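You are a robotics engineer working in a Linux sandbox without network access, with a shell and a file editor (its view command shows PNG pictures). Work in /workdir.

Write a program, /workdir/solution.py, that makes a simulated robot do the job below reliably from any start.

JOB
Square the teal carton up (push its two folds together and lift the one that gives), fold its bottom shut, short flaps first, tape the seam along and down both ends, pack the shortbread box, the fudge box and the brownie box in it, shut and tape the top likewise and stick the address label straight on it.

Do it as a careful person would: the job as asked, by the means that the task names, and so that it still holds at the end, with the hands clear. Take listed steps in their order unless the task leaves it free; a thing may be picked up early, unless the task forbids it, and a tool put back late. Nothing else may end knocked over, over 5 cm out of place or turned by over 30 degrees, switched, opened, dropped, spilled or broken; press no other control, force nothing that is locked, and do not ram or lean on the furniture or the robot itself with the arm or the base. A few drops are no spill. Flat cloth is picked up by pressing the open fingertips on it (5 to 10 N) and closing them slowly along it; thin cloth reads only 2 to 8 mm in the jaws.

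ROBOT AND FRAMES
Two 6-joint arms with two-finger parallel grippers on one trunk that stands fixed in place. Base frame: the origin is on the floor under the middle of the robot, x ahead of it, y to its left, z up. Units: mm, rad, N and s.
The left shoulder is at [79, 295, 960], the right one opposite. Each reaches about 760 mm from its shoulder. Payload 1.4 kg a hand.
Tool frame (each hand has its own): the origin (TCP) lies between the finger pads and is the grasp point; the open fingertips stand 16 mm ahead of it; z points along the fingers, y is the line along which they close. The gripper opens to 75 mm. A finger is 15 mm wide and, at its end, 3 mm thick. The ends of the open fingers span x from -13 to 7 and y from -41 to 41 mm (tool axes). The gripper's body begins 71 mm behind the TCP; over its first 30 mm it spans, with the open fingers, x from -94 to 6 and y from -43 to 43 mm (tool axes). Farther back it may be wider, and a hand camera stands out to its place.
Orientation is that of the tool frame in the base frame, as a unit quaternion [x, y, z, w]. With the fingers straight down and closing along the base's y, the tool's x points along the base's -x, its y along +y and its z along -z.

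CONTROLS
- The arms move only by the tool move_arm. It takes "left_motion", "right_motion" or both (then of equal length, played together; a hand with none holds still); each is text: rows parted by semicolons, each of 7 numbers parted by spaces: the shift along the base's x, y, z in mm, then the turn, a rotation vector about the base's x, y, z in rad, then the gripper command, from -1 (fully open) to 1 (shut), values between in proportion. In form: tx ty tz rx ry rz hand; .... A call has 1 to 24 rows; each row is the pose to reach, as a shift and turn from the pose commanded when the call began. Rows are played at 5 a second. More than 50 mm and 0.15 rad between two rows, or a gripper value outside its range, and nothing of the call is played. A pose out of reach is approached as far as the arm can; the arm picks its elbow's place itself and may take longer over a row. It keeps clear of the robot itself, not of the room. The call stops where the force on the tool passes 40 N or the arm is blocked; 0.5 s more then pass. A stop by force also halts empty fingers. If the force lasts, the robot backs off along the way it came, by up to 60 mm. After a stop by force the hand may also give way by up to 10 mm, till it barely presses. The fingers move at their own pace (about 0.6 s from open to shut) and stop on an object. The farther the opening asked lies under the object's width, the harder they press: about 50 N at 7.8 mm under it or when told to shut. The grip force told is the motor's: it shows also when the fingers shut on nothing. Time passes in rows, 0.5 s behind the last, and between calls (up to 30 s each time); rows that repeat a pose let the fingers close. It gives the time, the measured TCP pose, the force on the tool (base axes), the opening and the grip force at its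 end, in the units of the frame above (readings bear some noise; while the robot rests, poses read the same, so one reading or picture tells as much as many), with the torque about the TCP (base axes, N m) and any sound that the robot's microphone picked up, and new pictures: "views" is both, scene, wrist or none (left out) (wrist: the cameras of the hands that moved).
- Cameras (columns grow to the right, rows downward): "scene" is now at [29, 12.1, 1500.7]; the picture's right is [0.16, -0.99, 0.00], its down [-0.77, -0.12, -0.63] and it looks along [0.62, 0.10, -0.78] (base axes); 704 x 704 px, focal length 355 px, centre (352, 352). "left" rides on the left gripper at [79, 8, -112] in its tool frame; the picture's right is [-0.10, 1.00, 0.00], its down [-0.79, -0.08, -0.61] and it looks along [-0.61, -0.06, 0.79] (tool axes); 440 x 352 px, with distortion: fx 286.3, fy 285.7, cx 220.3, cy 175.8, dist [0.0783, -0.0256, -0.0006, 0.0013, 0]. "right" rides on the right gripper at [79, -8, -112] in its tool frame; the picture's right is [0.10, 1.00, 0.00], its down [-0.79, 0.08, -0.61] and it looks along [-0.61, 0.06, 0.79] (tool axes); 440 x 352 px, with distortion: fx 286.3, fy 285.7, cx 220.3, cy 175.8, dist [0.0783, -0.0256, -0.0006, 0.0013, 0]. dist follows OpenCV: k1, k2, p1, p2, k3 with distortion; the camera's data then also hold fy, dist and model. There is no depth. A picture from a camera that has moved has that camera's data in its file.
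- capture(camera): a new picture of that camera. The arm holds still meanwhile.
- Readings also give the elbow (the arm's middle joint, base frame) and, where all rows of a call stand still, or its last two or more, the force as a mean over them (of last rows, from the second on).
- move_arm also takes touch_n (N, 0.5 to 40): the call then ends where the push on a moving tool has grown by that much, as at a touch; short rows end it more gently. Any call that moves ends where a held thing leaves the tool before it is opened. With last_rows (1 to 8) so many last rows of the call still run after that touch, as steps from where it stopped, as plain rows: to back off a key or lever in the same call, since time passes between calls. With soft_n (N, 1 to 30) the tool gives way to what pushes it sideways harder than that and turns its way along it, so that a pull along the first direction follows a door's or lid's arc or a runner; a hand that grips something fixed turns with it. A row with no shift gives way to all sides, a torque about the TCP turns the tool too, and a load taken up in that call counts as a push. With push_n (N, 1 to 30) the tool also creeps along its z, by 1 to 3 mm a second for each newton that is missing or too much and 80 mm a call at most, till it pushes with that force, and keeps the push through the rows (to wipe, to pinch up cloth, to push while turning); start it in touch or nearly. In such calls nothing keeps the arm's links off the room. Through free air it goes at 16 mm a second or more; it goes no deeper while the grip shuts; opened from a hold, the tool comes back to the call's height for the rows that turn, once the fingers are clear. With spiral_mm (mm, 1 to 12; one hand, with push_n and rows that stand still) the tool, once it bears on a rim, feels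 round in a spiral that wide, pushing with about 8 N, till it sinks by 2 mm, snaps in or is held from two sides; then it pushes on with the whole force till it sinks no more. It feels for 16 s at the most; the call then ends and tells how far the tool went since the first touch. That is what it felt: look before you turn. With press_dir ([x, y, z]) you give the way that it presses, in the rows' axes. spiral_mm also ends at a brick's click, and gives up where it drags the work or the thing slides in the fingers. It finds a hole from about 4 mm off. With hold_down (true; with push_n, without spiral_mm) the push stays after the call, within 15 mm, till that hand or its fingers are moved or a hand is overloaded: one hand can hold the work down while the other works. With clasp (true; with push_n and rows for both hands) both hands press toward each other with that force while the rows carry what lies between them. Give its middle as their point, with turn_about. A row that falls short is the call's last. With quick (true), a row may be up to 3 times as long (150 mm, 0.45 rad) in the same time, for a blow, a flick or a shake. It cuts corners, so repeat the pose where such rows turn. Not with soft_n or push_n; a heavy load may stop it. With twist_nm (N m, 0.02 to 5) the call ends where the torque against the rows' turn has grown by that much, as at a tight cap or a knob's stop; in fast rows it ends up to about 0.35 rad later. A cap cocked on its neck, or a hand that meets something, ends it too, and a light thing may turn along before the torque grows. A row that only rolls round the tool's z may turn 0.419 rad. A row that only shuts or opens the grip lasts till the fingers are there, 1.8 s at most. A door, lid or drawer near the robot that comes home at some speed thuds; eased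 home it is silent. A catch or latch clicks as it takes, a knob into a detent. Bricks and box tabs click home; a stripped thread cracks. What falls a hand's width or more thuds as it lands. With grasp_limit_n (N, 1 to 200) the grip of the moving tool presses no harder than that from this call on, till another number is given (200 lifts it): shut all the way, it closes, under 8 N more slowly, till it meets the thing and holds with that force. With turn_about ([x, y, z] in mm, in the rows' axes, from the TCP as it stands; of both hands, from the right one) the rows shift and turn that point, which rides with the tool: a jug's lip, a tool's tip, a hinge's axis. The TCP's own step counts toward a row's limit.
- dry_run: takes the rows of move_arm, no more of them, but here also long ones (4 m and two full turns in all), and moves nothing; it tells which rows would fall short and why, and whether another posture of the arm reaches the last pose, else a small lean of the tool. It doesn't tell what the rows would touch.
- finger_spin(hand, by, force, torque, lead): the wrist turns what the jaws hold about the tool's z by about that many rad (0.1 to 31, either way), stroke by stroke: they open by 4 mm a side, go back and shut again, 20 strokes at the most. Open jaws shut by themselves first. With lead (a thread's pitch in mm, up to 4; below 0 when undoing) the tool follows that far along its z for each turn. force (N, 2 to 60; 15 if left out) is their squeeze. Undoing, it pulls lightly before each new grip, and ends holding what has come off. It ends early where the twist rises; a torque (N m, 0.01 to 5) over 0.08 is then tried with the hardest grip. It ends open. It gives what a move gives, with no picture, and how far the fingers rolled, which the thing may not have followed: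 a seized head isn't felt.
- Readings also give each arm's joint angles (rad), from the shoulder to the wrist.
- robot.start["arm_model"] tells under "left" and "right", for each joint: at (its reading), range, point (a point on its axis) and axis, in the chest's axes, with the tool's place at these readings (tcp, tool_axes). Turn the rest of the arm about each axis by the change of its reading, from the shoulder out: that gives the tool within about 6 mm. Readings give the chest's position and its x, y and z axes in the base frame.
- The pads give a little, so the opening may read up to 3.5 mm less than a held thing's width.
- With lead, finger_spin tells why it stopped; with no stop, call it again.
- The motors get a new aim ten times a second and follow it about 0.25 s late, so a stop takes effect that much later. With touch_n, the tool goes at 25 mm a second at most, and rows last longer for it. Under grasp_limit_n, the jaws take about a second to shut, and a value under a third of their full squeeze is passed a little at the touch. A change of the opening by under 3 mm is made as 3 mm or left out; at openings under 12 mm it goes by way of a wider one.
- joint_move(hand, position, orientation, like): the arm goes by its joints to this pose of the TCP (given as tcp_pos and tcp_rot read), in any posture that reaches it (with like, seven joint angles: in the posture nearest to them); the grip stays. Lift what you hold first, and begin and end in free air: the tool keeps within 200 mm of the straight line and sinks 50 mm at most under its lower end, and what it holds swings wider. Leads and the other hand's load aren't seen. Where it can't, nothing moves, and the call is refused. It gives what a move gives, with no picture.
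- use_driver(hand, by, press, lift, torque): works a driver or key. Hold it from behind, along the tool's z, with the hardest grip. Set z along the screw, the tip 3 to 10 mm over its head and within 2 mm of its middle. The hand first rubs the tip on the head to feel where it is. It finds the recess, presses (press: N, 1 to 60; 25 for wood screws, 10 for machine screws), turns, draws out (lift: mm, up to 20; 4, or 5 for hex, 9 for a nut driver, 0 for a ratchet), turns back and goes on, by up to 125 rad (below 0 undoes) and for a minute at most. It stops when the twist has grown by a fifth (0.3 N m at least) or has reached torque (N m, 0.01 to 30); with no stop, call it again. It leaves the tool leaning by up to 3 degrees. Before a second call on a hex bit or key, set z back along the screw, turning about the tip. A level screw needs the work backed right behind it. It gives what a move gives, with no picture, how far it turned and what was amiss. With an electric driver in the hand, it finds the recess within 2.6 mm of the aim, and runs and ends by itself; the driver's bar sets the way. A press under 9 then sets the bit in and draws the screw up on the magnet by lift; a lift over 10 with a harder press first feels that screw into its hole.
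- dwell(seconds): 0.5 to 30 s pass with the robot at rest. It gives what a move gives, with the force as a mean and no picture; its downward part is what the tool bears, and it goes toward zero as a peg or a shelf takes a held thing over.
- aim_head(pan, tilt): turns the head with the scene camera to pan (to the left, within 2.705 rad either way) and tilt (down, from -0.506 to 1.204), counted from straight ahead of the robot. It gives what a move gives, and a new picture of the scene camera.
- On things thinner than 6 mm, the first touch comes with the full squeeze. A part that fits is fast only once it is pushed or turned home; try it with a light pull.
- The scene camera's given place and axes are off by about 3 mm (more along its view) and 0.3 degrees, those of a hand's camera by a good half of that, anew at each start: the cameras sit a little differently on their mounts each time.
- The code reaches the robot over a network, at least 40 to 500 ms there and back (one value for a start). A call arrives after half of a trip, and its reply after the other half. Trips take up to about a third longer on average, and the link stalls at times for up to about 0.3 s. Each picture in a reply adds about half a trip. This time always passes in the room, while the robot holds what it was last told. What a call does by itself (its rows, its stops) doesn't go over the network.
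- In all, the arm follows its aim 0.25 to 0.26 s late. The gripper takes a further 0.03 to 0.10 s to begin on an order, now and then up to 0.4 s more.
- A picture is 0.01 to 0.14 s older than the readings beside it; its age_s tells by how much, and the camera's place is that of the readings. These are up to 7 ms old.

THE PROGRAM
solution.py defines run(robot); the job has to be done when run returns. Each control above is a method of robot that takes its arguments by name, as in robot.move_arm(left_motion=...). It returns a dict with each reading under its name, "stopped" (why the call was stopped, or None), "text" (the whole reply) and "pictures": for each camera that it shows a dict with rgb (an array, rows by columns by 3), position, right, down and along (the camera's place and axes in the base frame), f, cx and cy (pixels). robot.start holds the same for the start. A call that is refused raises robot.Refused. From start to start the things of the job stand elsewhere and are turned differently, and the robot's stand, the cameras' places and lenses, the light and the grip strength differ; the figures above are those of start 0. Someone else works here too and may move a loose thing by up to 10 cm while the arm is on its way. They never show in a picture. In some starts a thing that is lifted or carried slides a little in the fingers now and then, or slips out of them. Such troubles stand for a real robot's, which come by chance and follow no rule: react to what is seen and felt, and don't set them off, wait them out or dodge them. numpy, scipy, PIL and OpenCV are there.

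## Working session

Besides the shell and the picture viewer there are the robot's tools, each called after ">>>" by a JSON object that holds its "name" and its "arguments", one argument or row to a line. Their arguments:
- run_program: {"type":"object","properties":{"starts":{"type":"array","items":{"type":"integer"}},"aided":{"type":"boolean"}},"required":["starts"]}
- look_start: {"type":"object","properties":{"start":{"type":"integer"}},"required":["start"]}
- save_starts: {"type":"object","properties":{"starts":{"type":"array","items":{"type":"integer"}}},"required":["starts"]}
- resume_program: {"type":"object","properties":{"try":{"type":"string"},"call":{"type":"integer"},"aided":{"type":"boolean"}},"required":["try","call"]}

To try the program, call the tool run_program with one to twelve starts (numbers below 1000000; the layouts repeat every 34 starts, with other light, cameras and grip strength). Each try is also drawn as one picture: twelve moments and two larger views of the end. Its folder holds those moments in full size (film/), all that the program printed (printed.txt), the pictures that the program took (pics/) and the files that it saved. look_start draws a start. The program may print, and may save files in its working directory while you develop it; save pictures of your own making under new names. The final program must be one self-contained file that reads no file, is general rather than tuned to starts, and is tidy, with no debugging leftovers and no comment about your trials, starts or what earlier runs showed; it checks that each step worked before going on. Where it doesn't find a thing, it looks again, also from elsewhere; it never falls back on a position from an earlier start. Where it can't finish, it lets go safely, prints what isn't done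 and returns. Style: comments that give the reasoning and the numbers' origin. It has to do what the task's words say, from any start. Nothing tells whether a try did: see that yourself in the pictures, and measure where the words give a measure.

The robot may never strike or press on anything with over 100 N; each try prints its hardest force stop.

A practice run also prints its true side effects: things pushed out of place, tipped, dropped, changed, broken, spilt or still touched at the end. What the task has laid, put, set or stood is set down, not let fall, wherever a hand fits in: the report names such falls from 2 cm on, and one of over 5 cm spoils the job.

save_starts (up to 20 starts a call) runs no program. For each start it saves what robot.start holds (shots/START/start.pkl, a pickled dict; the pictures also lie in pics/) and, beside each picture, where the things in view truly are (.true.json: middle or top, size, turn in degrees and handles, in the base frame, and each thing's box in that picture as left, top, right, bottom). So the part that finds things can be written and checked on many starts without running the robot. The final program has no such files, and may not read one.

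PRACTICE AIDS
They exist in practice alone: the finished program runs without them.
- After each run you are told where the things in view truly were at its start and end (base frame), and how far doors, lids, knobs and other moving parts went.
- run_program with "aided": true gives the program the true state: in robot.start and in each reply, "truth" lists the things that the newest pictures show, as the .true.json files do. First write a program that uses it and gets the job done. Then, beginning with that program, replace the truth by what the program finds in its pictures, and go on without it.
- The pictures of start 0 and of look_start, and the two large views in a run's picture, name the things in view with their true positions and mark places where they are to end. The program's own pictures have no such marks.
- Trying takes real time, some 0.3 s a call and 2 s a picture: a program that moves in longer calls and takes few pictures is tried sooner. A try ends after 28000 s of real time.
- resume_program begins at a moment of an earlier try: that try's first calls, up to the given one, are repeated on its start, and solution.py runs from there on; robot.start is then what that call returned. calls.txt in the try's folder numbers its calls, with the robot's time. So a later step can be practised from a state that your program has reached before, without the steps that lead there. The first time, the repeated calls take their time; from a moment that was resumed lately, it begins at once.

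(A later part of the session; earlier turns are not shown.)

```bash
cd /workdir; cat v2/e_steps.py
```

```text
# ------------------------------------------------------------ squaring up

def flap_hand(c, dip, skew, side):
    """The right hand pointing along the back wall's bottom flap when that is raised by dip.

    Its camera is on the right, unless the carton is turned so far left that the wrist can't roll there.
    """
    along = c.R @ vec(0, np.cos(dip), -np.sin(dip))
    return axes(along * np.cos(skew) - c.R[:, 0] * np.sin(skew), x=c.R[:, 0] * side)


def lower_finger(p, R, width, force=ZERO):
    """The key that puts the tip of the lower finger at p."""
    return Key(p + R[:, 1] * np.sign(R[2, 1]) * width / 2, R, width, force)


PRY_X = -75.0  # along the back wall's flap, from its middle: here the front wall's flap lies flat beneath it, 5 mm lower
GRIP_X, GRIP_REACH = -10.0, 25.0


def crease(c, x=GRIP_X):
    return c.at(*(c.rise + (x, -RIM['long'], CARD / 2)))


def raised(c, dip):
    """Unit vectors out along the back wall's bottom flap, and off its outer face."""
    return c.R @ vec(0, -np.cos(dip), np.sin(dip)), c.R @ vec(0, np.sin(dip), np.cos(dip))


def flap_edge(c, angle, x=PRY_X):
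    out, off = raised(c, angle)
    return crease(c, x) + FLAP * out - CARD / 2 * off


def flap_key(c, dip, skew, side, x=GRIP_X, reach=GRIP_REACH, width=0.0):
    return Key(crease(c, x) + reach * raised(c, dip)[0], flap_hand(c, dip, skew, side), width)


def pick_flap_keys(c, v, side):
    """The left hand holds the flat carton down; the right wedges the upper flap's edge up, bends it and takes it."""
    turn, dip, lift, x, y = v
    z = heading(turn, dip)
    hold = Key(c.at(x, y, CARD), axes(z, y=cross(Z, z)), 75)
    R = flap_hand(c, lift, 0, side)
    right = [lower_finger(flap_edge(c, 0) + 12 * c.R[:, 1] + 60 * Z, R, PRY_WIDTH)]
    for angle, over in ((0, 6), (rad(27), 20)):
        right.append(lower_finger(flap_edge(c, angle) + over * R[:, 2], R, PRY_WIDTH, 6 * raised(c, lift)[1]))
    right += [flap_key(c, angle, 0, side, PRY_X, 55).but(torque=-LONG_NM * c.R[:, 0]) for angle in (lift, rad(60))]
    right += [flap_key(c, lift, 0, side, PRY_X, reach, 44) for reach in (55, 84)]
    return {'left': [hold.but(60 * Z)] + [hold.but(force=-HOLD_N * Z - 2 * c.R[:, 1])] * 6, 'right': right}


def entry_keys(c, lift, skew, side):
    """The jaws slide over the raised flap, and close in as they near the table."""
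    way = (RAISED, 92, 50), (RAISED, 68, 50), (lift, 48, 38), (lift, GRIP_REACH, 16)
    return [flap_key(c, angle, skew, side, reach=reach, width=width).but(R=flap_hand(c, lift, skew, side)) for angle, reach, width in way]


RAISED = rad(34)
HOLD_N = 16.0
PRY_WIDTH = 36.0
LONG_NM = 0.4


def swing_stages(c, v):
    """The carton as the left fold is pushed toward the right one and that rises."""
    return [c.but(x=c.x + shift[0], y=c.y + shift[1], shear=shear) for shear in rad(np.arange(4, 105, 10))
            for shift in [c.R @ vec(v[5], v[6], 0) * np.clip(shear / rad(80) - 0.3, 0, 1)]]


def swing_keys(c, v, side):
    turn, dip0, dip1, lift, skew = v[:5]
    left, right = [], []
    for now in swing_stages(c, v):
        wall = c.R @ now.rise / SHORT
        push = (5 - 1.1 * now.shear) * cross(c.R[:, 1], wall)
        z = heading(turn, dip0 + (dip1 - dip0) * min(1, now.shear / rad(80)))
        left.append(Key(now.at(-LONG / 2, -20, 0) + 28 * wall - 5 * unit(push), axes(z, x=cross(z, Z)), 0, push))
        key = flap_key(now, lift, skew, side)
        right.append(key.but(force=-push, torque=cross(left[-1].p - key.p, -push) / 1000))
    return {'left': left, 'right': right}


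def overbend_stages(c):
    return [c.but(shear=s) for s in np.linspace(c.shear, rad(135), 4)]


def overbend_keys(c, lift, skew, side):
    keys = []
    for now in overbend_stages(c):
        key, force = flap_key(now, lift, skew, side), -5 * Z - c.R[:, 0] * (now.shear < rad(125))
        keys.append(key.but(force=force, torque=cross(now.at(-70, -RIM['long'], 0) - key.p, force) / 1000))
    return keys


def with_flap(c, dip):
    return c.but(flaps={**c.flaps, (BOTTOM, 'back'): -dip})


def camera_side(c):
    return 1 if inverse('right', crease(c), flap_hand(c, rad(55), 0, 1))[1] > 0.15 else -1


def plan_pry(c, things):
    def margins(v):
        keys = pick_flap_keys(c, v, camera_side(c))
        return np.r_[rate(keys, things, table=False), 45 - v[4] / 3, 25 + v[3] / 4, 90 - 85 * v[2], 30 * v[1]]
    v, margin = best(margins, [*rad([-65, 70, 45]), 20, 10], [*rad([-110, 42, 35]), -30, -20], [*rad([-20, 85, 55]), 80, 45])
    return pick_flap_keys(c, v, camera_side(c)), v[2], margin


def plan_swing(c, things):
    side = camera_side(c)

    def margins(v):
        stages = swing_stages(c, v)
        keys = {h: k[::2] for h, k in swing_keys(c, v, side).items()}
        bent = overbend_stages(stages[-1])
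        walls = np.vstack([s.panels()[name].corners() for s in bent[1::2] for name in ('left', (TOP, 'left'), (BOTTOM, 'left'))])
        return np.r_[rate(keys, things, lambda i: [stages[2 * i].panels()[n] for n in ('left', (BOTTOM, 'left'), (BOTTOM, 'front'))], 35),
                     rate({'right': entry_keys(c, *v[3:5], side)[:1] + overbend_keys(stages[-1], *v[3:5], side)[1::2]}, things),
                     min(b.distance(walls).min() for b in things), v[5] - 25, 50 - abs(v[6]) / 2]
    swing, margin = best(margins, [*rad([-70, 70, 42, 35, 0]), 70, 0], [*rad([-100, 38, 28, 28, -30]), 0, 0], [*rad([-35, 85, 70, 50, 30]), 100, 40])
    return swing, side, margin


# ------------------------------------------------------------- standing up

def hanging(c, key):
    """Corners of a carton held by its flap, in the tool's axes."""
    return (np.vstack([b.corners() for b in c.blocks()]) - key.p) @ key.R


def stand_keys(c, key, to, dip, skew, side):
    """Half a turn of the wrist swings the carton from lying to hanging by its flap, with that end up."""
    flap = with_flap(to, 0.7 * dip).panels()[BOTTOM, 'back']
    along = -flap.R[:, 1]
    R = axes(along * np.cos(skew) - to.R[:, 0] * np.sin(skew), x=to.R[:, 0] * side)
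    end = Key(flap.at(0, GRIP_REACH - FLAP / 2, 0) + GRIP_X * to.R[:, 0], R)
    corners = np.vstack([hanging(with_flap(c, dip), key), hanging(with_flap(c, dip - rad(25)), key)])
    q0, q1 = solve('right', [key, end])[0]
    keys = [key.but(25 * Z)]
    for part in np.linspace(0, 1, 9):
        R = forward('right', q0 + (q1 - q0) * part)[1]
        p = key.p + (end.p - key.p) * part
        p[2] = TABLE + 20 - (corners @ R[2]).min()
        keys.append(Key(p, R, 0, Z))
    return keys + [end.but(force=-2 * Z)], corners


# ------------------------------------------------------------ turning over

CLASP = 7.0  # N; the carton weighs 1 N, and still swivels freely between two fingertips at this force
PIVOT = vec(0, 0, -50)  # where the short walls are clasped, from their middle in the carton's own axes


def clasp_key(c, hand, pivot, v):
    """A corner of the shut fingertips on the short wall on the hand's own side."""
    turn, dip, roll = v[:3] if hand == 'left' else v[3:]
    inward = SIDE[hand] * c.R[:, 0]
    z = heading(azimuth(inward) + turn, dip)
    R = axes(z, y=cross(Z, z)) @ spin(2, roll)
    return Key(pivot - (LONG / 2 + CARD) * inward + R @ (np.clip(inward @ R * 3, -1, 1) * (7, 3, 0)), R, 0, CLASP * inward)


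def lay_down_keys(c, to, v):
    """Lifted between two fingertips near its front wall, the carton tilts onto its back wall by its own weight.

    The edge on which it tilts is 180 mm from the fingertips, and hardly leaves the table.
    """
    start, end = [now.middle + now.R @ PIVOT for now in (c, to)]
    over = vec(*(end - 30 * cross(Z, c.R[:, 0]))[:2], TABLE + 192)
    paths = {}
    for hand in HANDS:
        keys = [clasp_key(c, hand, p, v) for p in (start, over, end - 3 * Z)]
        first, last = [[k.but(-gap * unit(k.force), force=ZERO) for gap in (25, 0)] for k in keys[::2]]
        paths[hand] = first + [keys[0], keys[1].but(weight=0.5), keys[2]] + last[::-1]
    return paths


def plan_lay_down(c, to, things):
    # The ends of the carton sweep discs about the fingertips, which the hands keep off.
    def margins(_, v):
        keys = {h: [k[i] for i in (0, 2, 3, 4, 6)] for h, k in lay_down_keys(c, to, v).items()}
        middles = (keys['left'][i].p / 2 + keys['right'][i].p / 2 for i in range(5))
        swept = [[Block(m, spin(2, c.yaw), (LONG + 2 * CARD, 300, 300))] for m in middles]
        slant = [abs(k[1].R[:, :2].T @ unit(k[1].force)).min() for k in keys.values()]
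        return np.r_[rate(keys, things, swept.__getitem__, 30), 150 * min(slant)]
    firsts = [[0.3, 0.55, 0, -1.0, 0.65, roll] for roll in (0.4, 1.0, 1.6)]
    _, v, margin = best_of(margins, [(None, first, [-0.7, 0.2, -1.8, -1.4, 0.2, -1.8], [0.7, 1.0, 1.8, 0.3, 1.2, 1.8]) for first in firsts], 150)
    return lay_down_keys(c, to, v), margin


def upright_keys(c, to, name, v, side):
    """A lying carton is taken by a corner of its upper flap, turned just above the table and stood on it.

    A level hand would have its wrist on the robot's plate, so it begins with a part of the turn.
    """
    aside, skew, begun = v
    grip = grip_key(c, name, c.flaps[name], 44, aside, skew, side)
    corners = np.vstack([b.corners() for b in c.blocks()]) - c.middle
    keys = []
    for part in np.linspace(begun, 1, 7):
        turn = from_vector(part * to_vector(to.R @ c.R.T))
        middle = vec(*(c.middle + part * (to.middle - c.middle))[:2], TABLE + 14 - (corners @ turn[2]).min())
        keys.append(Key(middle + turn @ (grip.p - c.middle), turn @ grip.R, weight=1.0, centre=(c.middle - grip.p) @ grip.R))
    first, last = grip.but(R=keys[0].R, width=50), keys[-1].but(-14 * Z, weight=0, width=30)
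    return [first.but(-55 * grip.R[:, 2]), first, first.but(8 * Z, width=0)] + keys + [last.but(width=0, force=-1.5 * Z), last, last.but(-60 * last.R[:, 2])]


def plan_upright(c, to, things):
    name = upper_end(to), 'front' if c.turns == 2 else 'back'
    others = [[b for panel, b in now.panels().items() if panel != name] for now in (c, to)]

    def margins(way, v):
        keys = upright_keys(c, to, name, v, way[1])
        return np.r_[rate({way[0]: keys[:2] + keys[-2:]}, things, lambda i: others[i // 2], 30), rate({way[0]: keys[3:10:2]}, things), 45 - 100 * v[2]]
    ranges = [([aside * s, -skew * s, 0.15], [min(20 * s, 84 * s), min(-0.2 * s, -1.3 * s), 0], [max(20 * s, 84 * s), max(-0.2 * s, -1.3 * s), 0.24])
              for s in (1, -1) for aside, skew in ((55, 0.5), (80, 0.9))]
    (hand, side), v, margin = best_of(margins, [((h, s), *r) for h in HANDS for s in (1, -1) for r in ranges], 50)
    return hand, upright_keys(c, to, name, v, side), margin, v


# ---------------------------------------------------------------- folding

def long_walls(c):
    """Of a standing carton, the wall toward the robot and the one away from it."""
    return ('front', 'back') if c.turns == 1 else ('back', 'front')


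def folded(c, walls, angle):
    return c.but(flaps={**c.flaps, **{(upper_end(c), wall): angle for wall in walls}})


def on_flap(c, wall, angle, reach, aside):
    """A point on the outer face of an upper flap that is folded by angle, and the face's normal."""
    flap = folded(c, [wall], angle).panels()[upper_end(c), wall]
    across = c.R[:, 0] if wall in ('front', 'back') else cross(Z, c.R[:, 0])
    return flap.at(0, reach - FLAP / 2, CARD / 2) + aside * across, flap.R[:, 2]


def grip_key(c, name, angle, reach, aside, skew, side):
    """The fingers on both faces of a flap that is folded by angle, pointing at its crease."""
    flap = c.but(flaps={**c.flaps, name: angle}).panels()[name]
    across, along = flap.R[:, 0], flap.R[:, 1]
    R = axes(across * np.sin(skew) - along * np.cos(skew), x=across * side)
    return Key(flap.at(aside, reach - FLAP / 2, 0), R)


def bend_keys(c, wall, v, side):
    """A flap is bent by turning the hand that grips it: that puts no sideways force on the light carton."""
    aside, skew, end = v
    name, short = (upper_end(c), wall), wall in HANDS
    keys = [grip_key(c, name, angle, 52, aside, skew, side) for angle in np.linspace(c.flaps[name], end, 6)]
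    hinge = unit(cross(*[c.but(flaps={**c.flaps, name: a}).panels()[name].R[:, 1] for a in (0, 1)]))
    rest = grip_key(c, name, 0.58 * end, 52, aside, skew, side)
    # Enough weight is put on the wall below for the crease's torque not to tip the carton.
    down, wall_top = -(2.5 if short else 5) * Z, c.panels()[wall].middle
    torque = (SHORT_NM if short else LONG_NM) * hinge
    return ([keys[0].but(-55 * keys[0].R[:, 2], width=40), keys[0].but(width=40), keys[0]]
            + [k.but(force=down, torque=torque + (not short) * cross(wall_top - k.p, down) / 1000) for k in keys[1:]]
            + [rest, rest.but(width=30), rest.but(-55 * rest.R[:, 2], width=30)])


def plan_bend(c, wall, things, rounds=80):
    others = [b for name, b in c.panels().items() if name != (upper_end(c), wall)]
    if wall in HANDS:
        ranges = [([-30 * skew, skew, rad(48)], [-30, -0.9, rad(42)], [30, 0.9, rad(60)]) for skew in (-0.6, 0, 0.6)]
    else:  # a long flap is taken by a corner, so that the hand stays beyond the carton's end
        ranges = [([81 * s, -skew * s, rad(76)], [81 * s, min(-0.7 * s, -1.6 * s), rad(73)], [81 * s, max(-0.7 * s, -1.6 * s), rad(77)])
                  for s in (1, -1) for skew in (0.9, 1.4)]

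    def margins(way, v):
        keys = bend_keys(c, wall, v, way[1])
        return np.r_[rate({way[0]: [keys[i] for i in (0, 1, 5, 7)]}, things, lambda i: others, 30), (v[2] - rad(25)) * 80]
    (hand, side), v, margin = best_of(margins, [((h, s), *r) for h in HANDS for s in (1, -1) for r in ranges], rounds)
    return hand, bend_keys(c, wall, v, side), margin, v


SHORT_NM = 0.25
LEVER = 55.0
OVERBENT = rad(142)  # a flap springs back to 0.6 of the angle at which it was held


def short_key(c, hand, angle, push, v, lever=LEVER):
    """A fingertip on the short flap on the hand's own side."""
    turn0, turn1, dip0, dip1, roll, aside = v[:6] if hand == 'left' else v[6:]
    inward, part = SIDE[hand] * c.R[:, 0], np.clip((angle - rad(30)) / (OVERBENT - rad(30)), 0, 1)
    p, normal = on_flap(c, hand, angle, lever, aside)
    z = heading(azimuth(inward) + SIDE[hand] * (turn0 + (turn1 - turn0) * part), dip0 + (dip1 - dip0) * part)
    R = axes(z, x=-inward) @ spin(2, SIDE[hand] * roll)
    # The flap trails the aim, and a push that leans toward the crease would slide the tip there.
    return Key(p + R @ (np.clip(normal @ R * 3, -1, 1) * (7, 3, 0)), R, 0, -push * on_flap(c, hand, angle - rad(18), lever, aside)[1])


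def short_state(c, hand, tip):
    """How far a short flap is folded if this fingertip lies on it, and how far from the crease that is."""
    inward = SIDE[hand] * c.R[:, 0]
    offset = tip - c.middle + (LONG + CARD) / 2 * inward - RIM['short'] * Z
    return np.arctan2(offset @ inward, offset[2]) + 5 / LEVER, np.hypot(offset @ inward, offset[2])


def plan_short(c, things, rounds=300):
    """Both short flaps are pushed in at once, so that the light carton stays where it is."""
    fixed = [b for name, b in c.panels().items() if name in HANDS or name in ((upper_end(c), 'front'), (upper_end(c), 'back'))]

    def margins(_, v):
        keys = {h: [short_key(c, h, a, SHORT_NM * 1000 / LEVER, v) for a in (rad(30), rad(70), rad(105), OVERBENT)] for h in HANDS}
        return rate(keys, things, lambda i: fixed, 15)
    low, high = [-0.5, -0.5, rad(35), rad(62), -0.5, -48] * 2, [1.2, 1.5, rad(70), rad(88), 1.7, 10] * 2
    firsts = [[0.3, 0.3, rad(48), rad(68), roll, -25 * roll] * 2 for roll in (0, 0.7, 1.4)]
    return best_of(margins, [(None, first, low, high) for first in firsts], rounds)[1:]


def drag_keys(c, to, wall, v, side):
    """A standing carton is drawn to another place by one of its upper flaps."""
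    name = upper_end(c), wall
    stages = [c.but(yaw=c.yaw + (to.yaw - c.yaw) * part).moved_to(c.middle + (to.middle - c.middle) * part) for part in np.linspace(0, 1, 5)]
    keys = [grip_key(now, name, c.flaps[name], 40, *v, side) for now in stages]
    first, last = keys[0].but(width=40), keys[-1].but(width=30)
    return [first.but(-65 * first.R[:, 2]), first, keys[0]] + [k.but(5 * Z) for k in keys] + [keys[-1], last, last.but(-65 * last.R[:, 2])], stages


def plan_drag(c, to, things, rounds=40):
    def margins(way, v):
        hand, wall, side = way
        keys, stages = drag_keys(c, to, wall, v, side)
        others = [[b for name, b in now.panels().items() if name != (upper_end(c), wall)] for now in stages[::4]]
        return rate({hand: [keys[i] for i in (0, 1, -2, -1)]}, things, lambda i: others[i // 2], 30)
    ways = [(h, w, s) for h in HANDS for w in WALLS for s in (1, -1) if abs(c.flaps[upper_end(c), w]) < rad(50)]
    (hand, wall, side), v, margin = best_of(margins, [(way, [0, 0], [-25, -0.7], [25, 0.7]) for way in ways], rounds)
    return hand, drag_keys(c, to, wall, v, side)[0], margin, v
```

```bash
cd /workdir; cat v2/f_tape.py v2/g_pack.py; cat tmp/mk.sh tmp/lg.sh
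```

```text
# ------------------------------------------------------------------ taping

ROLLER = 12.0
GUN_BALLS = vec([[x, 29, 0, 19] for x in (-280, -250, -220, -190)] + [[0, 0, z, 13] for z in (-17, 17)] + [[-40, 22, 0, 30]]
                + [[-113 + 25 * np.cos(a), 58 + 25 * np.sin(a), 0, 38] for a in rad(np.arange(0, 360, 60))])


def gun_grip(lean, way, along):
    """Fingertips and tool axes, in the gun's axes, for a grip on its handle; way 1 has the camera toward the nose."""
    return vec(along - 235, 29, -17), axes(vec(np.sin(lean), 0, -np.cos(lean)), x=way * X)


WORK_GRIP = gun_grip(rad(10), 1, 52)


def gun_key(roller, G, grip=WORK_GRIP, force=ZERO):
    p, R = roller + G @ grip[0], G @ grip[1]
    return Key(p, R, 0, force, cross(roller - p, force) / 1000, GUN_WEIGHT, (GUN_CENTRE - grip[0]) @ grip[1])


def gun_held(grip=WORK_GRIP):
    return np.column_stack([(GUN_BALLS[:, :3] - grip[0]) @ grip[1], GUN_BALLS[:, 3]])


def pivot_keys(place, to, way, lean):
    """The gun is turned and slid where it lies."""
    p, R = gun_grip(lean, way, 40)
    return [Key(roller + G @ p + 3 * Z, G @ R) for roller, G in (gun_at(*now) for now in np.linspace(place, to, 9))]


def plan_pivot(place, to, blocks):
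    def margins(way, v):
        keys = [k.but(width=48) for k in pivot_keys(place, to, way, *v)[::4]]
        return np.r_[rate({'right': keys + [k.but(70 * Z) for k in keys[::2]]}, blocks, spare=40), 40 - 30 * abs(v[0])]
    way, v, margin = best_of(margins, [(way, [0], [-0.6], [0.6]) for way in (1, -1)], 25)
    return pivot_keys(place, to, way, *v), margin


def work_place(place, blocks):
    """The wrist can't roll to the working grip until the gun's nose points well to the left; a far gun comes nearer too."""
    def worth(to):
        key = gun_key(*gun_at(*to))
        nose = min(b.distance(gun_at(*to)[0]) for b in blocks) - 10
        return merit(np.r_[rate({'right': [key, key.but(100 * Z)]}, blocks, spare=40), nose]) - norm((to - place) * (0.08, 0.08, 8))
    return max((vec(place[0] - x, place[1] + y, yaw) for x in (0, 35, 70) for y in (0, 35, 70) for yaw in rad(np.arange(35, 100, 8))), key=worth)


def gun_axes(ahead, pitch):
    """The gun standing on its roller; at a pitch over a right angle its handle leans ahead."""
    nose, side = ahead * np.cos(pitch) - Z * np.sin(pitch), cross(Z, ahead)
    return np.column_stack([nose, cross(side, nose), side])


def lid(c):
    """The middle of the seam on a standing carton whose upper flaps are shut."""
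    return c.middle + (RIM['long'] + CARD / 2) * Z


WALL = LONG / 2 + CARD + ROLLER  # from the middle of the seam to the roller on an end wall
LEG = 50.0  # of tape down each end
LAST_PITCH = rad(146)  # at less than 135 degrees the blade meets the far wall


def tape_axes(c):
    """x along the seam, toward the left end, and z up."""
    return axes(Z, x=-c.R[:, 0])


def tape_key(c, at, pitch, force=ZERO, grip=WORK_GRIP):
    """The roller at a place and with a force, both in the seam's axes."""
    F = tape_axes(c)
    return gun_key(lid(c) + F @ at, gun_axes(F[:, 0], pitch), grip, F @ force)


def seam_key(c, dip, angle):
    """The left hand's fingertips, one on each long flap 60 mm from its crease, near the left end."""
    p = lid(c) - 60 * c.R[:, 0] + (60 * np.cos(angle) + 7 * np.cos(dip)) * Z
    width = min(75, SHORT + CARD - 120 * np.sin(angle))
    return Key(p, axes(heading(c.yaw, dip), y=cross(Z, c.R[:, 0])), width, -14 * np.sin(angle) * Z)


def plan_seam(c, things):
    def keys(dip):
        return [seam_key(c, dip, angle) for angle in rad([40, 52, 64, 76, 90])]
    return keys(max(rad([50, 46, 42, 38, 34]), key=lambda dip: 20 * dip + min(15, rate({'left': keys(dip)}, things).min())))


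def steady_key(c, v):
    """The left hand presses on the far flap, clear of the gun."""
    along, aside, turn, dip, roll = v
    z = heading(c.yaw + turn, dip)
    R = axes(z, y=cross(Z, z)) @ spin(2, roll)
    return Key(lid(c) - along * c.R[:, 0] + aside * cross(Z, c.R[:, 0]) + R @ (np.clip(3 * R[2], -1, 1) * (7, 3, 0)), R, 0, -13 * Z)


def plan_steady(c, things):
    keys = [tape_key(c, vec(x, 0, z), pitch, -4 * Z) for x, z, pitch in ((0, ROLLER, rad(100)), (108, ROLLER, LAST_PITCH), (WALL, -LEG, LAST_PITCH))]
    body, gun = [c.body()], gun_held()

    def margins(_, v):
        key = steady_key(c, v)
        hand = arm_balls('left', solve('left', [key])[0], np.zeros(1))[0]
        gap = min((cdist(k.p + gun[:, :3] @ k.R.T, hand) - RADII - gun[:, 3:]).min() for k in keys)
        return np.r_[rate({'left': [key] * 3, 'right': keys}, things, lambda i: body, 25), gap]
    choices = [(None, [70, 55, -0.55, 0.55, roll], [20, 40, -1.2, 0.45, -2], [80, 58, 0.3, 1.3, 2]) for roll in (-1.3, -0.5, 0.3)]
    _, v, margin = best_of(margins, choices, 150)
    return steady_key(c, v), margin


class Roller:
    """Leads the gun's roller by the joints' readings, in the seam's axes, and listens to the tape."""

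    def __init__(self, arms, c, grip):
        self.arms, self.c, self.grip = arms, c, grip
        self.offset, self.heard = np.zeros(3), ''

    def place(self):
        tip, R = self.arms.pose('right')
        return (tip - R @ self.grip[1].T @ self.grip[0] - lid(self.c)) @ tape_axes(self.c)

    def go(self, x, z, pitch, force=ZERO, free='', step=8):
        """What the roller misses across the seam, and along the axes named free, is made up for in the next move."""
        aim = vec(x, 0, z)
        self.arms.move(step, right=tape_key(self.c, aim + self.offset, pitch, force, self.grip))
        self.offset -= 0.6 * (self.place() - aim) * ['x' in free, True, 'z' in free]
        self.heard += ''.join(line for line in self.arms.reading['text'].splitlines() if line.startswith('heard'))


# ---------------------------------------------------------------- labelling

LABEL_ASIDE = 42.0  # from the seam, on the flap toward the robot, as the leaflet shows it
# The fingertips' way as the label is laid: back from where its far end is to lie, and up from the lid.
LAYING = ((61, 70), (61, 52), (62, 44), (68, 35), (73, 24), (77, 12), (78, 5))


def pinch_key(label, side, dip):
    """The jaws above and below the label's overhanging end, 12 mm in."""
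    return Key(label.at(-33, 0, -2), axes(heading(azimuth(label.R[:, 0]), dip), x=side * label.R[:, 1]), 26)


def peel_keys(label, key):
    return [key.but(label.R @ vec(shift), width=0) for shift in ((-5, 0, 10), (-10, 0, 25), (-30, 0, 55), (-50, 0, 75))]


def label_place(c):
    return Block(lid(c) - LABEL_ASIDE * cross(Z, c.R[:, 0]), spin(2, c.yaw), (90, 56, 0.3))


def lay_keys(c, side, way):
    """The label hangs from the jaws; its far end sticks first, and the rest is lowered without slack."""
    place = label_place(c)
    R = axes(heading(c.yaw, rad(30)), x=side * place.R[:, 1])
    return [Key(place.at(45 - back, 0, up), R) for back, up in way]


def plan_label(label, c, things):
    def margins(side, v):
        key = pinch_key(label, side, *v)
        return np.r_[rate({'left': [key.but(-40 * key.R[:, 2]), key, peel_keys(label, key)[-1]]}, things + [c.body()], spare=30),
                     rate({'left': lay_keys(c, side, LAYING[::6])}, things, lambda i: [c.body()], 30), 30 - 60 * abs(v[0] - 0.42)]
    side, v, margin = best_of(margins, [(side, [0.42], [0.25], [0.55]) for side in (1, -1)], 20)
    return side, v[0], margin


def press_keys(points, turns, width, force, v):
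    """The fingertips side by side on level surfaces, pressing down; the hand turns with the thing it presses on."""
    way, dip = v
    R = axes(heading(way, dip), y=heading(way + np.pi / 2))
    return [Key(p + 7 * np.cos(dip) * Z, spin(2, turn) @ R, width, force) for p, turn in zip(points, turns)]


def plan_press(points, turns, width, blocks, ways, hands=HANDS):
    """The hand and its keys for pressing on these points; ways are the ranges of the azimuths in which it may point."""
    def margins(hand, v):
        keys = press_keys(points[::len(points) - 1], turns[::len(turns) - 1], width, -6 * Z, v)
        return np.r_[rate({hand: keys + [k.but(40 * Z, force=ZERO) for k in keys]}, blocks, spare=25, table=False), 30 * v[1]]
    choices = [(hand, [(low + high) / 2, dip], [low, 0.6], [high, 1.5]) for hand in hands for low, high in ways for dip in (0.85, 1.3)]
    hand, v, margin = best_of(margins, choices, 50)
    return hand, press_keys(points, turns, width, ZERO, v), margin


# ----------------------------------------------------------------- packing

SLOTS = {'shortbread box': (28, 39, rad(14)), 'fudge box': (47, -24, 0), 'brownie box': (52, -24, 0)}
GRIP_DEPTH = 14.0  # fingertips under a box's top: any deeper and the wrist would come between the flaps


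def box_key(box, way, along, pitch, width=0.0, depth=None):
    """The jaws across a box, so far from its middle; way says toward which end the camera points."""
    ahead, up = way * box.R[:, 0], box.R[:, 2]
    R = axes(ahead * np.sin(pitch) - up * np.cos(pitch), x=ahead)
    return Key(box.middle + along * ahead + (box.size[2] / 2 - (depth or box.size[2] - 13)) * up, R, width)


def box_held(box, key):
    """Balls that cover a box in the hand."""
    points = [box.at(x, y, 0) for x in np.linspace(-1, 1, 4) * (box.size[0] / 2 - 12) for y in (-12, 12)]
    return np.column_stack([(points - key.p) @ key.R, np.full(8, box.size[2] / 2)])


def slot(c, name, end):
    """A box's place in the carton. All lie flat, since the short flaps are bent down to 38 mm over the floor.

    The fingers thicken by 16 degrees, so the first box is leant to get it near the far wall.
    """
    along, across, lean = SLOTS[name]
    length, size = c.R[:, 0], vec(BOXES[name])
    middle = c.middle + end * along * length + across * cross(Z, length)
    middle[2] = TABLE + 2 * CARD + size[2] / 2 + 25 * lean + 1
    return Block(middle, spin(2, c.yaw) @ spin(0, lean), size)


def pack_keys(c, name, end, out, pitch):
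    """Down between the flaps, the fingertips so far out from the carton's middle toward the camera's side."""
    place, length, width = slot(c, name, end), c.R[:, 0], cross(Z, c.R[:, 0])
    key = pack_grip(place, name, end, out, pitch, 0)
    lengthwise, across = [((c.middle - place.middle) @ a) * a for a in (length, width)]
    entry = from_vector(rad(16) * length) @ spin(2, c.yaw) @ place.R.T @ key.R  # the wrist can't point straight down so high
    return [key.but(178 * Z + 0.4 * lengthwise + 0.7 * across, R=entry), key.but(120 * Z + 0.1 * lengthwise + 0.6 * across),
            key.but(85 * Z + 0.5 * across), key.but(50 * Z), key]


def pack_grip(box, name, way, out, pitch, width=75.0):
    return box_key(box, way, out - SLOTS[name][0], pitch, width, GRIP_DEPTH)


def plan_pack(c, box, name, ends, things):
    def margins(way, v):
        grip = pack_grip(box, name, way[0], *v)
        return np.r_[rate({'right': [grip, grip.but(45 * Z)]}, things + c.blocks()),
                     rate({'right': pack_keys(c, name, way[1], *v)[::2]}, things), 40 - abs(v[0] - 40)]
    return best_of(margins, [((take, end), [40, 0.27], [36, 0.22], [50, 0.36]) for take in (1, -1) for end in ends], 25)


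def pick_key(box, way, along, pitch, skew, lean):
    """A far box is taken askew; it turns into the jaws as they shut."""
    key = box_key(box, way, along, pitch, 75)
    return key.but(R=spin(2, skew) @ from_vector(lean * box.R[:, 0]) @ key.R)


def plan_pick(hand, box, things):
    """The best grip on a box, as nearly square as reach allows."""
    def margins(way, v):
        grip = pick_key(box, way, *v)
        return np.r_[rate({hand: [grip, grip.but(35 * Z)]}, things, spare=60), 45 - 15 * abs(v[1]), 45 - 2 * abs(v[0] - 12 * v[1])]
    for skew, lean in ((0, 0), (0.2, 0), (0.38, 0.08)):
        choices = [(way, [12 * pitch, pitch, s, t], [-18, -0.87, -skew, -lean], [18, 0.7, skew, lean])
                   for way in (1, -1) for pitch in (-0.8, -0.3, 0.3, 0.7) for s in {-skew, skew} for t in {-lean, lean}]
        plan = best_of(margins, choices, 40, 2)
        if plan[2].min() > 15:
            break
    return plan


def plan_spot(box, name, hand, grip, things, corner, keep_clear):
    """Where to put a box down, if possible so that the right hand can take it from there for packing."""
    spots = [Block((x, y, box.middle[2]), spin(2, yaw), box.size) for x in np.arange(corner[0] + 40, 600, 20)
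             for y in np.arange(corner[1], 330, 20) for yaw in rad(np.arange(0, 360, 20))]
    outline = vec([[spot.at(x, y, 0) for x in np.linspace(-0.5, 0.5, 4) * box.size[0] for y in (-26, 26)] for spot in spots])
    room = np.min([b.distance(outline).min(1) - 8 for b in things + keep_clear] + [outline[..., 0].min(1) - corner[0] + 10], 0)
    spots, room = [s for s, r in zip(spots, room) if r > 0], room[room > 0]
    puts = [box_key(spot, *grip, 75) for spot in spots]
    takes = [[pack_grip(spot, name, way, 40, 0.25) for spot in spots] for way in (1, -1)]

    def reach(hand, keys):
        return 100 * np.minimum(solve(hand, keys)[2], solve(hand, [k.but(45 * Z) for k in keys])[2])

    def worth(put, take):
        return np.minimum(put, 25) + 5 * np.minimum(put - 8, 0) + np.clip(take, -60, 25)

    def closely(i):
        put = rate({hand: [puts[i], puts[i].but(45 * Z)]}, things, spare=60).min()
        take = max(rate({'right': [keys[i], keys[i].but(45 * Z)]}, things).min() for keys in takes)
        return worth(min(room[i], put), take)
    rough = worth(np.minimum(room, reach(hand, puts)), np.maximum(*[reach('right', keys) for keys in takes])) + 0.02 * np.minimum(room, 80)
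    i = max(np.argsort(-rough)[:80], key=closely)
    return spots[i], closely(i)


def plan_relay(box, name, things, corner, keep_clear):
    """Hand, grip and new place for a box; None if neither hand gets hold of it."""
    plans = []
    for hand in HANDS:
        way, v, margin = plan_pick(hand, box, things)
        if margin.min() > 0:
            spot, worth = plan_spot(box, name, hand, (way, *v[:2]), things, corner, keep_clear)
            plans.append((worth + 2 * min(margin.min(), 20), hand, way, v, spot))
    return max(plans, key=lambda plan: plan[0], default=None)
#!/bin/bash
# mk.sh [upto] [markfile] [extra]
cd /workdir; cat v2/[a-h]_*.py v2/z_dev.py $3 > solution.py
echo "UPTO=${1:-99}" >> solution.py
if [ -n "$2" ]; then python3 -c "print('MARK=%r'%open('$2','rb').read())" >> solution.py; fi
python3 -m py_compile solution.py
#!/bin/bash
# lg.sh run from to [grep -v pattern]
awk -v a=$2 -v b=$3 '$1>=a && $1<=b' /workdir/runs/$1*/log.txt | grep -v "${4:-^[0-9]*   fit}" | cut -c1-${W:-140}
```

```bash
cd /workdir; W=130 tmp/lg.sh 079_start13 0 400 XXX | head -90
```

```text
0 ===== 0 look the table over 0.0
28   carton 12 1.00 370,-273 y-90 t0 s2 f0,0,0,0 true 375,-280 y-90 t0 s2 f0,0,0,0
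28 calib 368,-280 y-89 t0 s2 f0,0,0,0 true 375,-280 y-90 t0 s2 f0,0,0,0 100,100,100,67,100,99,94,100,100 [ 0.9  0.1 -0.8] [ 0.5  0
32   fit left 30 485,49,1 1.00 0.95
32 locate label 485,49,1 true 493,45,815,0
37   fit left 30 445,203,6 0.10 0.79
40   fit right 30 345,194,-1 0.30 0.87
42   fit right 30 327,88,-27 0.98 0.88
42 locate shortbread box 327,88,-27 true 329,86,759,-27,0
46   fit right 30 336,-621,6 0.30 1.00
48   fit right 30 273,-649,96 0.42 0.74
52   fit right 30 401,-41,-16 0.55 0.88
68 PRINT trying again: the fudge box was not found
68 LET_GO
99   carton 12 1.00 369,-278 y-90 t0 s2 f0,0,0,0 true 375,-280 y-90 t0 s2 f0,0,0,0
99 calib 368,-281 y-89 t0 s2 f0,0,0,0 true 375,-280 y-90 t0 s2 f0,0,0,0 100,100,100,71,99,100,100,100,100 [ 1.   0.1 -0.8] [ 0.5  
102   fit right 30 477,-624,36 0.31 0.90
104   fit right 30 326,-630,5 0.47 0.93
106   fit right 30 336,-630,3 0.57 0.93
106 locate label 336,-630,3 true 493,45,815,0
110   fit left 30 444,202,6 0.10 0.74
113   fit right 30 347,193,-1 0.35 0.87
115   fit right 30 329,88,-27 0.95 0.88
115 locate shortbread box 329,88,-27 true 329,86,759,-27,0
119   fit right 30 334,-622,6 0.26 1.00
121   fit right 30 290,-628,5 0.39 1.00
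124   fit left 30 398,-39,-16 1.00 1.00
124 locate fudge box 398,-39,-16 true 404,-41,756,-17,0
128   fit right 30 557,-171,90 0.61 0.90
128 locate brownie box 557,-171,90 true 560,-170,758,-90,0
132   fit right 30 412,-582,4 0.79 1.00
132 locate tape gun 412,-582,4 true 410,-578,769,5
157   carton 12 1.00 369,-278 y-90 t0 s2 f0,0,0,0 true 375,-280 y-90 t0 s2 f0,0,0,0
157 calib 368,-281 y-90 t0 s2 f0,0,0,0 true 375,-280 y-90 t0 s2 f0,0,0,0 100,100,98,99,99,99,100,98,100,96,100,100,100,97,100,96,9
157 ===== 1 make room 356.2
157 RELAY fudge box
157    plan_relay (78, 'right', -1, [-3.13, -0.52, 0.0, 0.0], '254,-2,756')
159   fit right 20 402,-41,-18 0.60 0.76
159 again right fudge box 402,-41,-18 true 404,-41,756,-17,0
161   hold fudge box 46.9
162   hold fudge box 46.9
164   hold fudge box 46.9
166 again right fudge box 253,-3,81 true 257,-8,756,81,0
166 RELAY brownie box
166    plan_relay (48, 'right', 1, [-7.91, -0.7, 0.38, -0.08], '494,58,758')
169   fit right 20 557,-172,90 0.87 0.69
169 again right brownie box 557,-172,90 true 560,-170,758,-90,0
171   hold brownie box 52.8
172   hold brownie box 52.8
175   hold brownie box 51.4
177 PRINT trying again: the brownie box has moved
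177 LET_GO
183   fit left 30 529,33,-79 0.29 1.00
193   fit left 30 567,85,-15 0.19 1.00
204 PRINT TROUBLE Trouble('the brownie box was not found') [('make_room', 1929), ('locate', 1763)]
204 PRINT 1:157
```

```bash
cd /workdir; W=130 tmp/lg.sh 079_start8 70 400 XXX | head -70
```

```text
75   carton 12 0.97 523,-237 y-90 t0 s2 f0,0,0,0 true 525,-230 y-90 t0 s2 f0,0,0,0
75 calib 523,-238 y-91 t0 s2 f0,0,0,0 true 524,-230 y-91 t0 s2 f0,0,0,0 100,100,100,100,100,99,100,100,96,98,100,98,97,100,47,99,1
75 ===== 1 make room 204.3
75 RELAY fudge box
75    plan_relay (54, 'right', -1, [-2.05, -0.52, 0.0, 0.0], '384,-479,756')
77   fit right 20 536,7,-4 0.84 0.66
77 again right fudge box 536,7,-4 true 537,12,756,176,0
79   hold fudge box 46.8
80   hold fudge box 46.8
82   hold fudge box 46.8
84 again right fudge box 375,-486,-100 true 380,-478,756,81,0
84 SLIDE_FLAT
86   carton 12 0.95 523,-237 y-90 t0 s2 f0,0,0,0 true 525,-230 y-90 t0 s2 f0,0,0,0
87       right goal 523,-238,748 miss -3,1,3 0,0,1 F 0,0,-7 w 74.8
88       right goal 475,-205,748 miss 2,-1,4 -1,-1,0 F -3,2,-7 w 74.8
89       right goal 479,-207,788 miss -4,-3,-2 -1,1,0 F 0,0,0 w 74.8
91   carton 30 0.99 488,-214 y-91 t0 s2 f0,0,0,0 true 491,-207 y-91 t0 s2 f0,0,0,0
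91 RELAY brownie box
91    plan_relay None
91 DRAW_NEARER brownie box
93   fit right 20 711,-129,-91 1.00 0.60
93 again right brownie box 711,-129,-91 true 710,-120,758,-90,0
94       right goal 711,-129,781 miss -3,4,-4 0,0,0 F 0,0,-6 w 43.7
95    ! stopped in row 6 (right hand): the force on the tool passed its limit at 60 N (the readings are from after the stop); the 
95 PRINT trying again: stopped in row 6 (right hand): the force on the tool passed its limit at 60 N (the readings are from after 
95 LET_GO
96       right goal 627,-139,799 miss -7,-2,-11 -1,2,0 F 0,0,0 w 68.3
97       right goal 187,-583,1025 miss -5,1,-3 1,1,0 F 0,0,0 w 0.0
99       right goal 655,-150,893 miss -3,2,-7 1,0,1 F 0,0,0 w 0.0
100   fit right 30 709,-128,89 1.00 0.98
100 locate brownie box 709,-128,89 true 710,-120,758,-90,0
100 RELAY brownie box
100    plan_relay None
100 DRAW_NEARER brownie box
101       right goal 709,-128,821 miss -2,0,2 -1,1,-1 F 0,0,0 w 44.0
102   fit right 20 710,-128,90 1.00 0.62
102 again right brownie box 710,-128,90 true 710,-120,758,-90,0
103       right goal 710,-128,781 miss -3,0,-3 0,1,0 F 0,0,-6 w 44.0
104       right goal 670,-128,781 miss -24,-5,-37 -2,7,0 F -3,0,-6 w 44.0
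105       right goal 649,-133,821 miss -2,-1,-8 0,1,-1 F 0,0,0 w 44.0
109   fit right 30 710,-130,89 1.00 1.00
109 locate brownie box 710,-130,89 true 710,-120,758,-90,0
109 RELAY brownie box
109    plan_relay None
109 DRAW_NEARER brownie box
111   fit right 20 711,-127,90 1.00 0.60
111 again right brownie box 711,-127,90 true 710,-120,758,-90,0
112       right goal 711,-127,781 miss -2,-3,-4 0,1,-1 F 0,0,-6 w 44.0
113       right goal 671,-127,781 miss -24,-5,-38 -1,7,-1 F -3,0,-6 w 44.0
114       right goal 649,-129,821 miss -3,-1,-10 0,2,-1 F 0,0,0 w 44.0
118   fit right 30 710,-128,-90 0.98 0.92
118 locate brownie box 710,-128,-90 true 710,-120,758,-90,0
118 RELAY brownie box
118    plan_relay None
118 DRAW_NEARER brownie box
120   fit right 20 712,-127,-90 1.00 0.62
120 again right brownie box 712,-127,-90 true 710,-120,758,-90,0
121       right goal 712,-127,781 miss -3,0,-4 0,1,-1 F 0,0,-6 w 44.0
122       right goal 672,-127,781 miss -24,-4,-38 -1,6,-1 F -3,0,-6 w 44.0
123       right goal 650,-132,821 miss -5,1,-11 0,2,0 F 0,0,0 w 44.0
127   fit right 30 710,-129,89 0.98 1.00
127 locate brownie box 710,-129,89 true 710,-120,758,-90,0
127 RELAY brownie box
127    plan_relay None
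127 DRAW_NEARER brownie box
129   fit right 20 711,-127,90 1.00 0.69
129 again right brownie box 711,-127,90 true 710,-120,758,-90,0
130       right goal 711,-127,781 miss -3,-1,-4 -1,1,0 F 0,0,-6 w 44.0
131    ! stopped in row 5 (right hand): the force on the tool passed its limit at 40 N (the readings are from after the stop); the
131 PRINT trying again: stopped in row 5 (right hand): the force on the tool passed its limit at 40 N (the readings are from after
```

```bash
cd /workdir; cat tmp/look.py tmp/lk.py; ls runs/079_start13/ | tr '\n' ' '; python3 tmp/lk.py 079_start13 1 3 0 0 440 352 32 37 52 102 106 124
```

```text
exec(open('/workdir/tmp/vlib.py').read())
import glob
def getlook(run,n):
    e=pickle.load(open('/workdir/runs/%s/look_%04d.pkl'%(run,n),'rb')); e['pic']['rgb']=cv2.imdecode(e['pic']['rgb'],1)
    st=pickle.loads(e['state']); a=Arms.__new__(Arms); a.__dict__.update(unpack(st['arms'])); a.reading=dict(st['reading'])
    class R:
        def capture(s,camera): return {'pictures':{camera:e['pic']}}
    a.robot=R(); ey=Eyes(a); ey.error=st['error']; j=Job.__new__(Job); j.arms,j.eyes=a,ey; j.__dict__.update(unpack(st['job']))
    return ey.look(e['cam']),j,e['truth']
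CLS={'Key':Key,'Block':Block,'Carton':Carton}
def unpack(o):
    if isinstance(o,dict): return {k:unpack(v) for k,v in o.items()}
    if isinstance(o,list): return [unpack(v) for v in o]
    if isinstance(o,tuple) and len(o)==3 and isinstance(o[0],str) and o[0]=='@': x=object.__new__(CLS[o[1]]); x.__dict__.update(o[2]); return x
    return o
def looks(run): return [int(f[-8:-4]) for f in sorted(glob.glob('/workdir/runs/%s/look_*.pkl'%run))]
"""lk.py run scale cols x y w h n... : crops of saved looks (wrist views whole)"""
import sys,pickle,cv2,numpy as np,glob
run=glob.glob('/workdir/runs/%s*'%sys.argv[1])[0]; sc=float(sys.argv[2]); cols=int(sys.argv[3]); x,y,w,h=map(int,sys.argv[4:8]); ims=[]
for n in sys.argv[8:]:
    r=run
    if '/' in n: r,n=n.split('/'); r=glob.glob('/workdir/runs/%s*'%r)[0]
    e=pickle.load(open(r+'/look_%04d.pkl'%int(n),'rb')); im=cv2.imdecode(e['pic']['rgb'],1)[...,::-1]
    im=im[y:y+h,x:x+w] if e['cam']=='scene' else im[:290]
    im=cv2.resize(im,None,fx=sc*w/im.shape[1],fy=sc*w/im.shape[1],interpolation=cv2.INTER_CUBIC); im=(255*(im/255.)**0.8).astype('uint8')
    cv2.putText(im,n,(4,16),0,0.55,(0,0,255),2); ims.append(im)
H=max(i.shape[0] for i in ims);W=max(i.shape[1] for i in ims); ims=[cv2.copyMakeBorder(i,0,H-i.shape[0],0,W-i.shape[1],0) for i in ims]
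while len(ims)%cols: ims.append(ims[0]*0)
cv2.imwrite('/workdir/tmp/s.png',np.vstack([np.hstack(ims[i:i+cols]) for i in range(0,len(ims),cols)]))
calls.txt film film.png log.txt look_0003.pkl look_0006.pkl look_0009.pkl look_0012.pkl look_0015.pkl look_0019.pkl look_0021.pkl look_0024.pkl look_0026.pkl look_0028.pkl look_0029.pkl look_0032.pkl look_0035.pkl look_0037.pkl look_0040.pkl look_0042.pkl look_0044.pkl look_0046.pkl look_0048.pkl look_0050.pkl look_0052.pkl look_0055.pkl look_0057.pkl look_0060.pkl look_0062.pkl look_0064.pkl look_0066.pkl look_0068.pkl look_0071.pkl look_0074.pkl look_0077.pkl look_0080.pkl look_0083.pkl look_0086.pkl look_0090.pkl look_0092.pkl look_0095.pkl look_0097.pkl look_0099.pkl look_0100.pkl look_0102.pkl look_0104.pkl look_0106.pkl look_0108.pkl look_0110.pkl look_0113.pkl look_0115.pkl look_0117.pkl look_0119.pkl look_0121.pkl look_0124.pkl look_0126.pkl look_0128.pkl look_0130.pkl look_0132.pkl look_0136.pkl look_0139.pkl look_0141.pkl look_0143.pkl look_0147.pkl look_0149.pkl look_0152.pkl look_0155.pkl look_0157.pkl look_0159.pkl look_0166.pkl look_0169.pkl look_0177.pkl look_0181.pkl look_0183.pkl look_0186.pkl look_0189.pkl look_0191.pkl look_0193.pkl look_0196.pkl look_0198.pkl look_0200.pkl look_0202.pkl look_0204.pkl mark_1.pkl pics printed.txt solution.py 
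```

View /workdir/tmp/s.png

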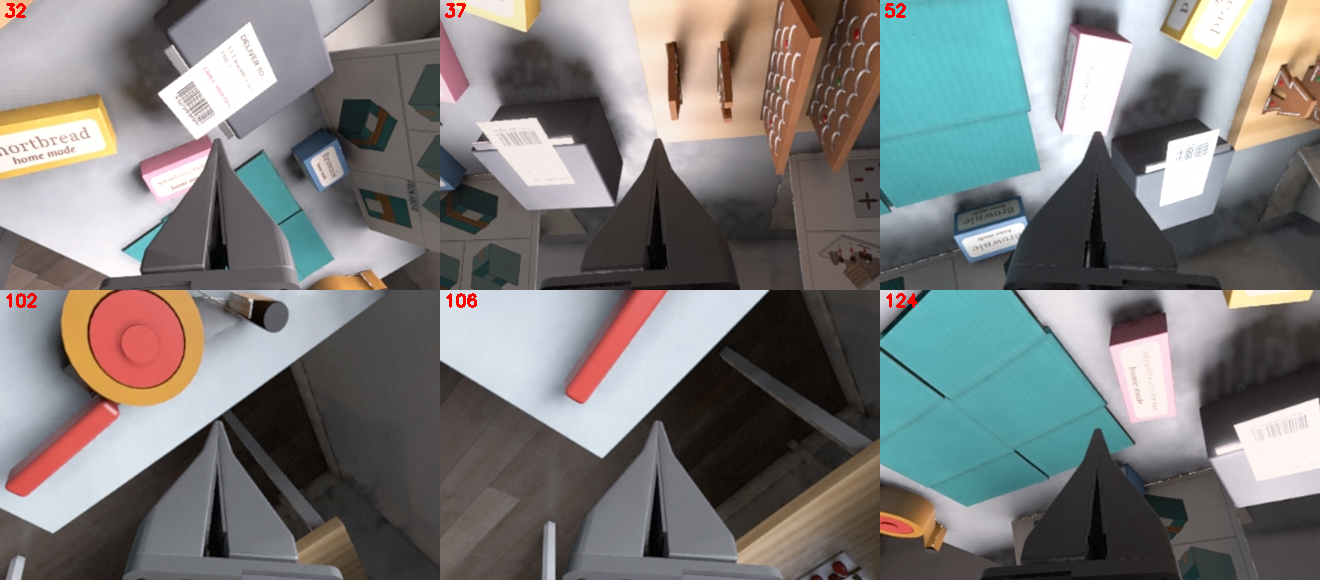

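```bash
cd /workdir; python3 tmp/lk.py 079_start13 2 2 100 170 420 280 29 44 100 108
```

```text
(no output)
```

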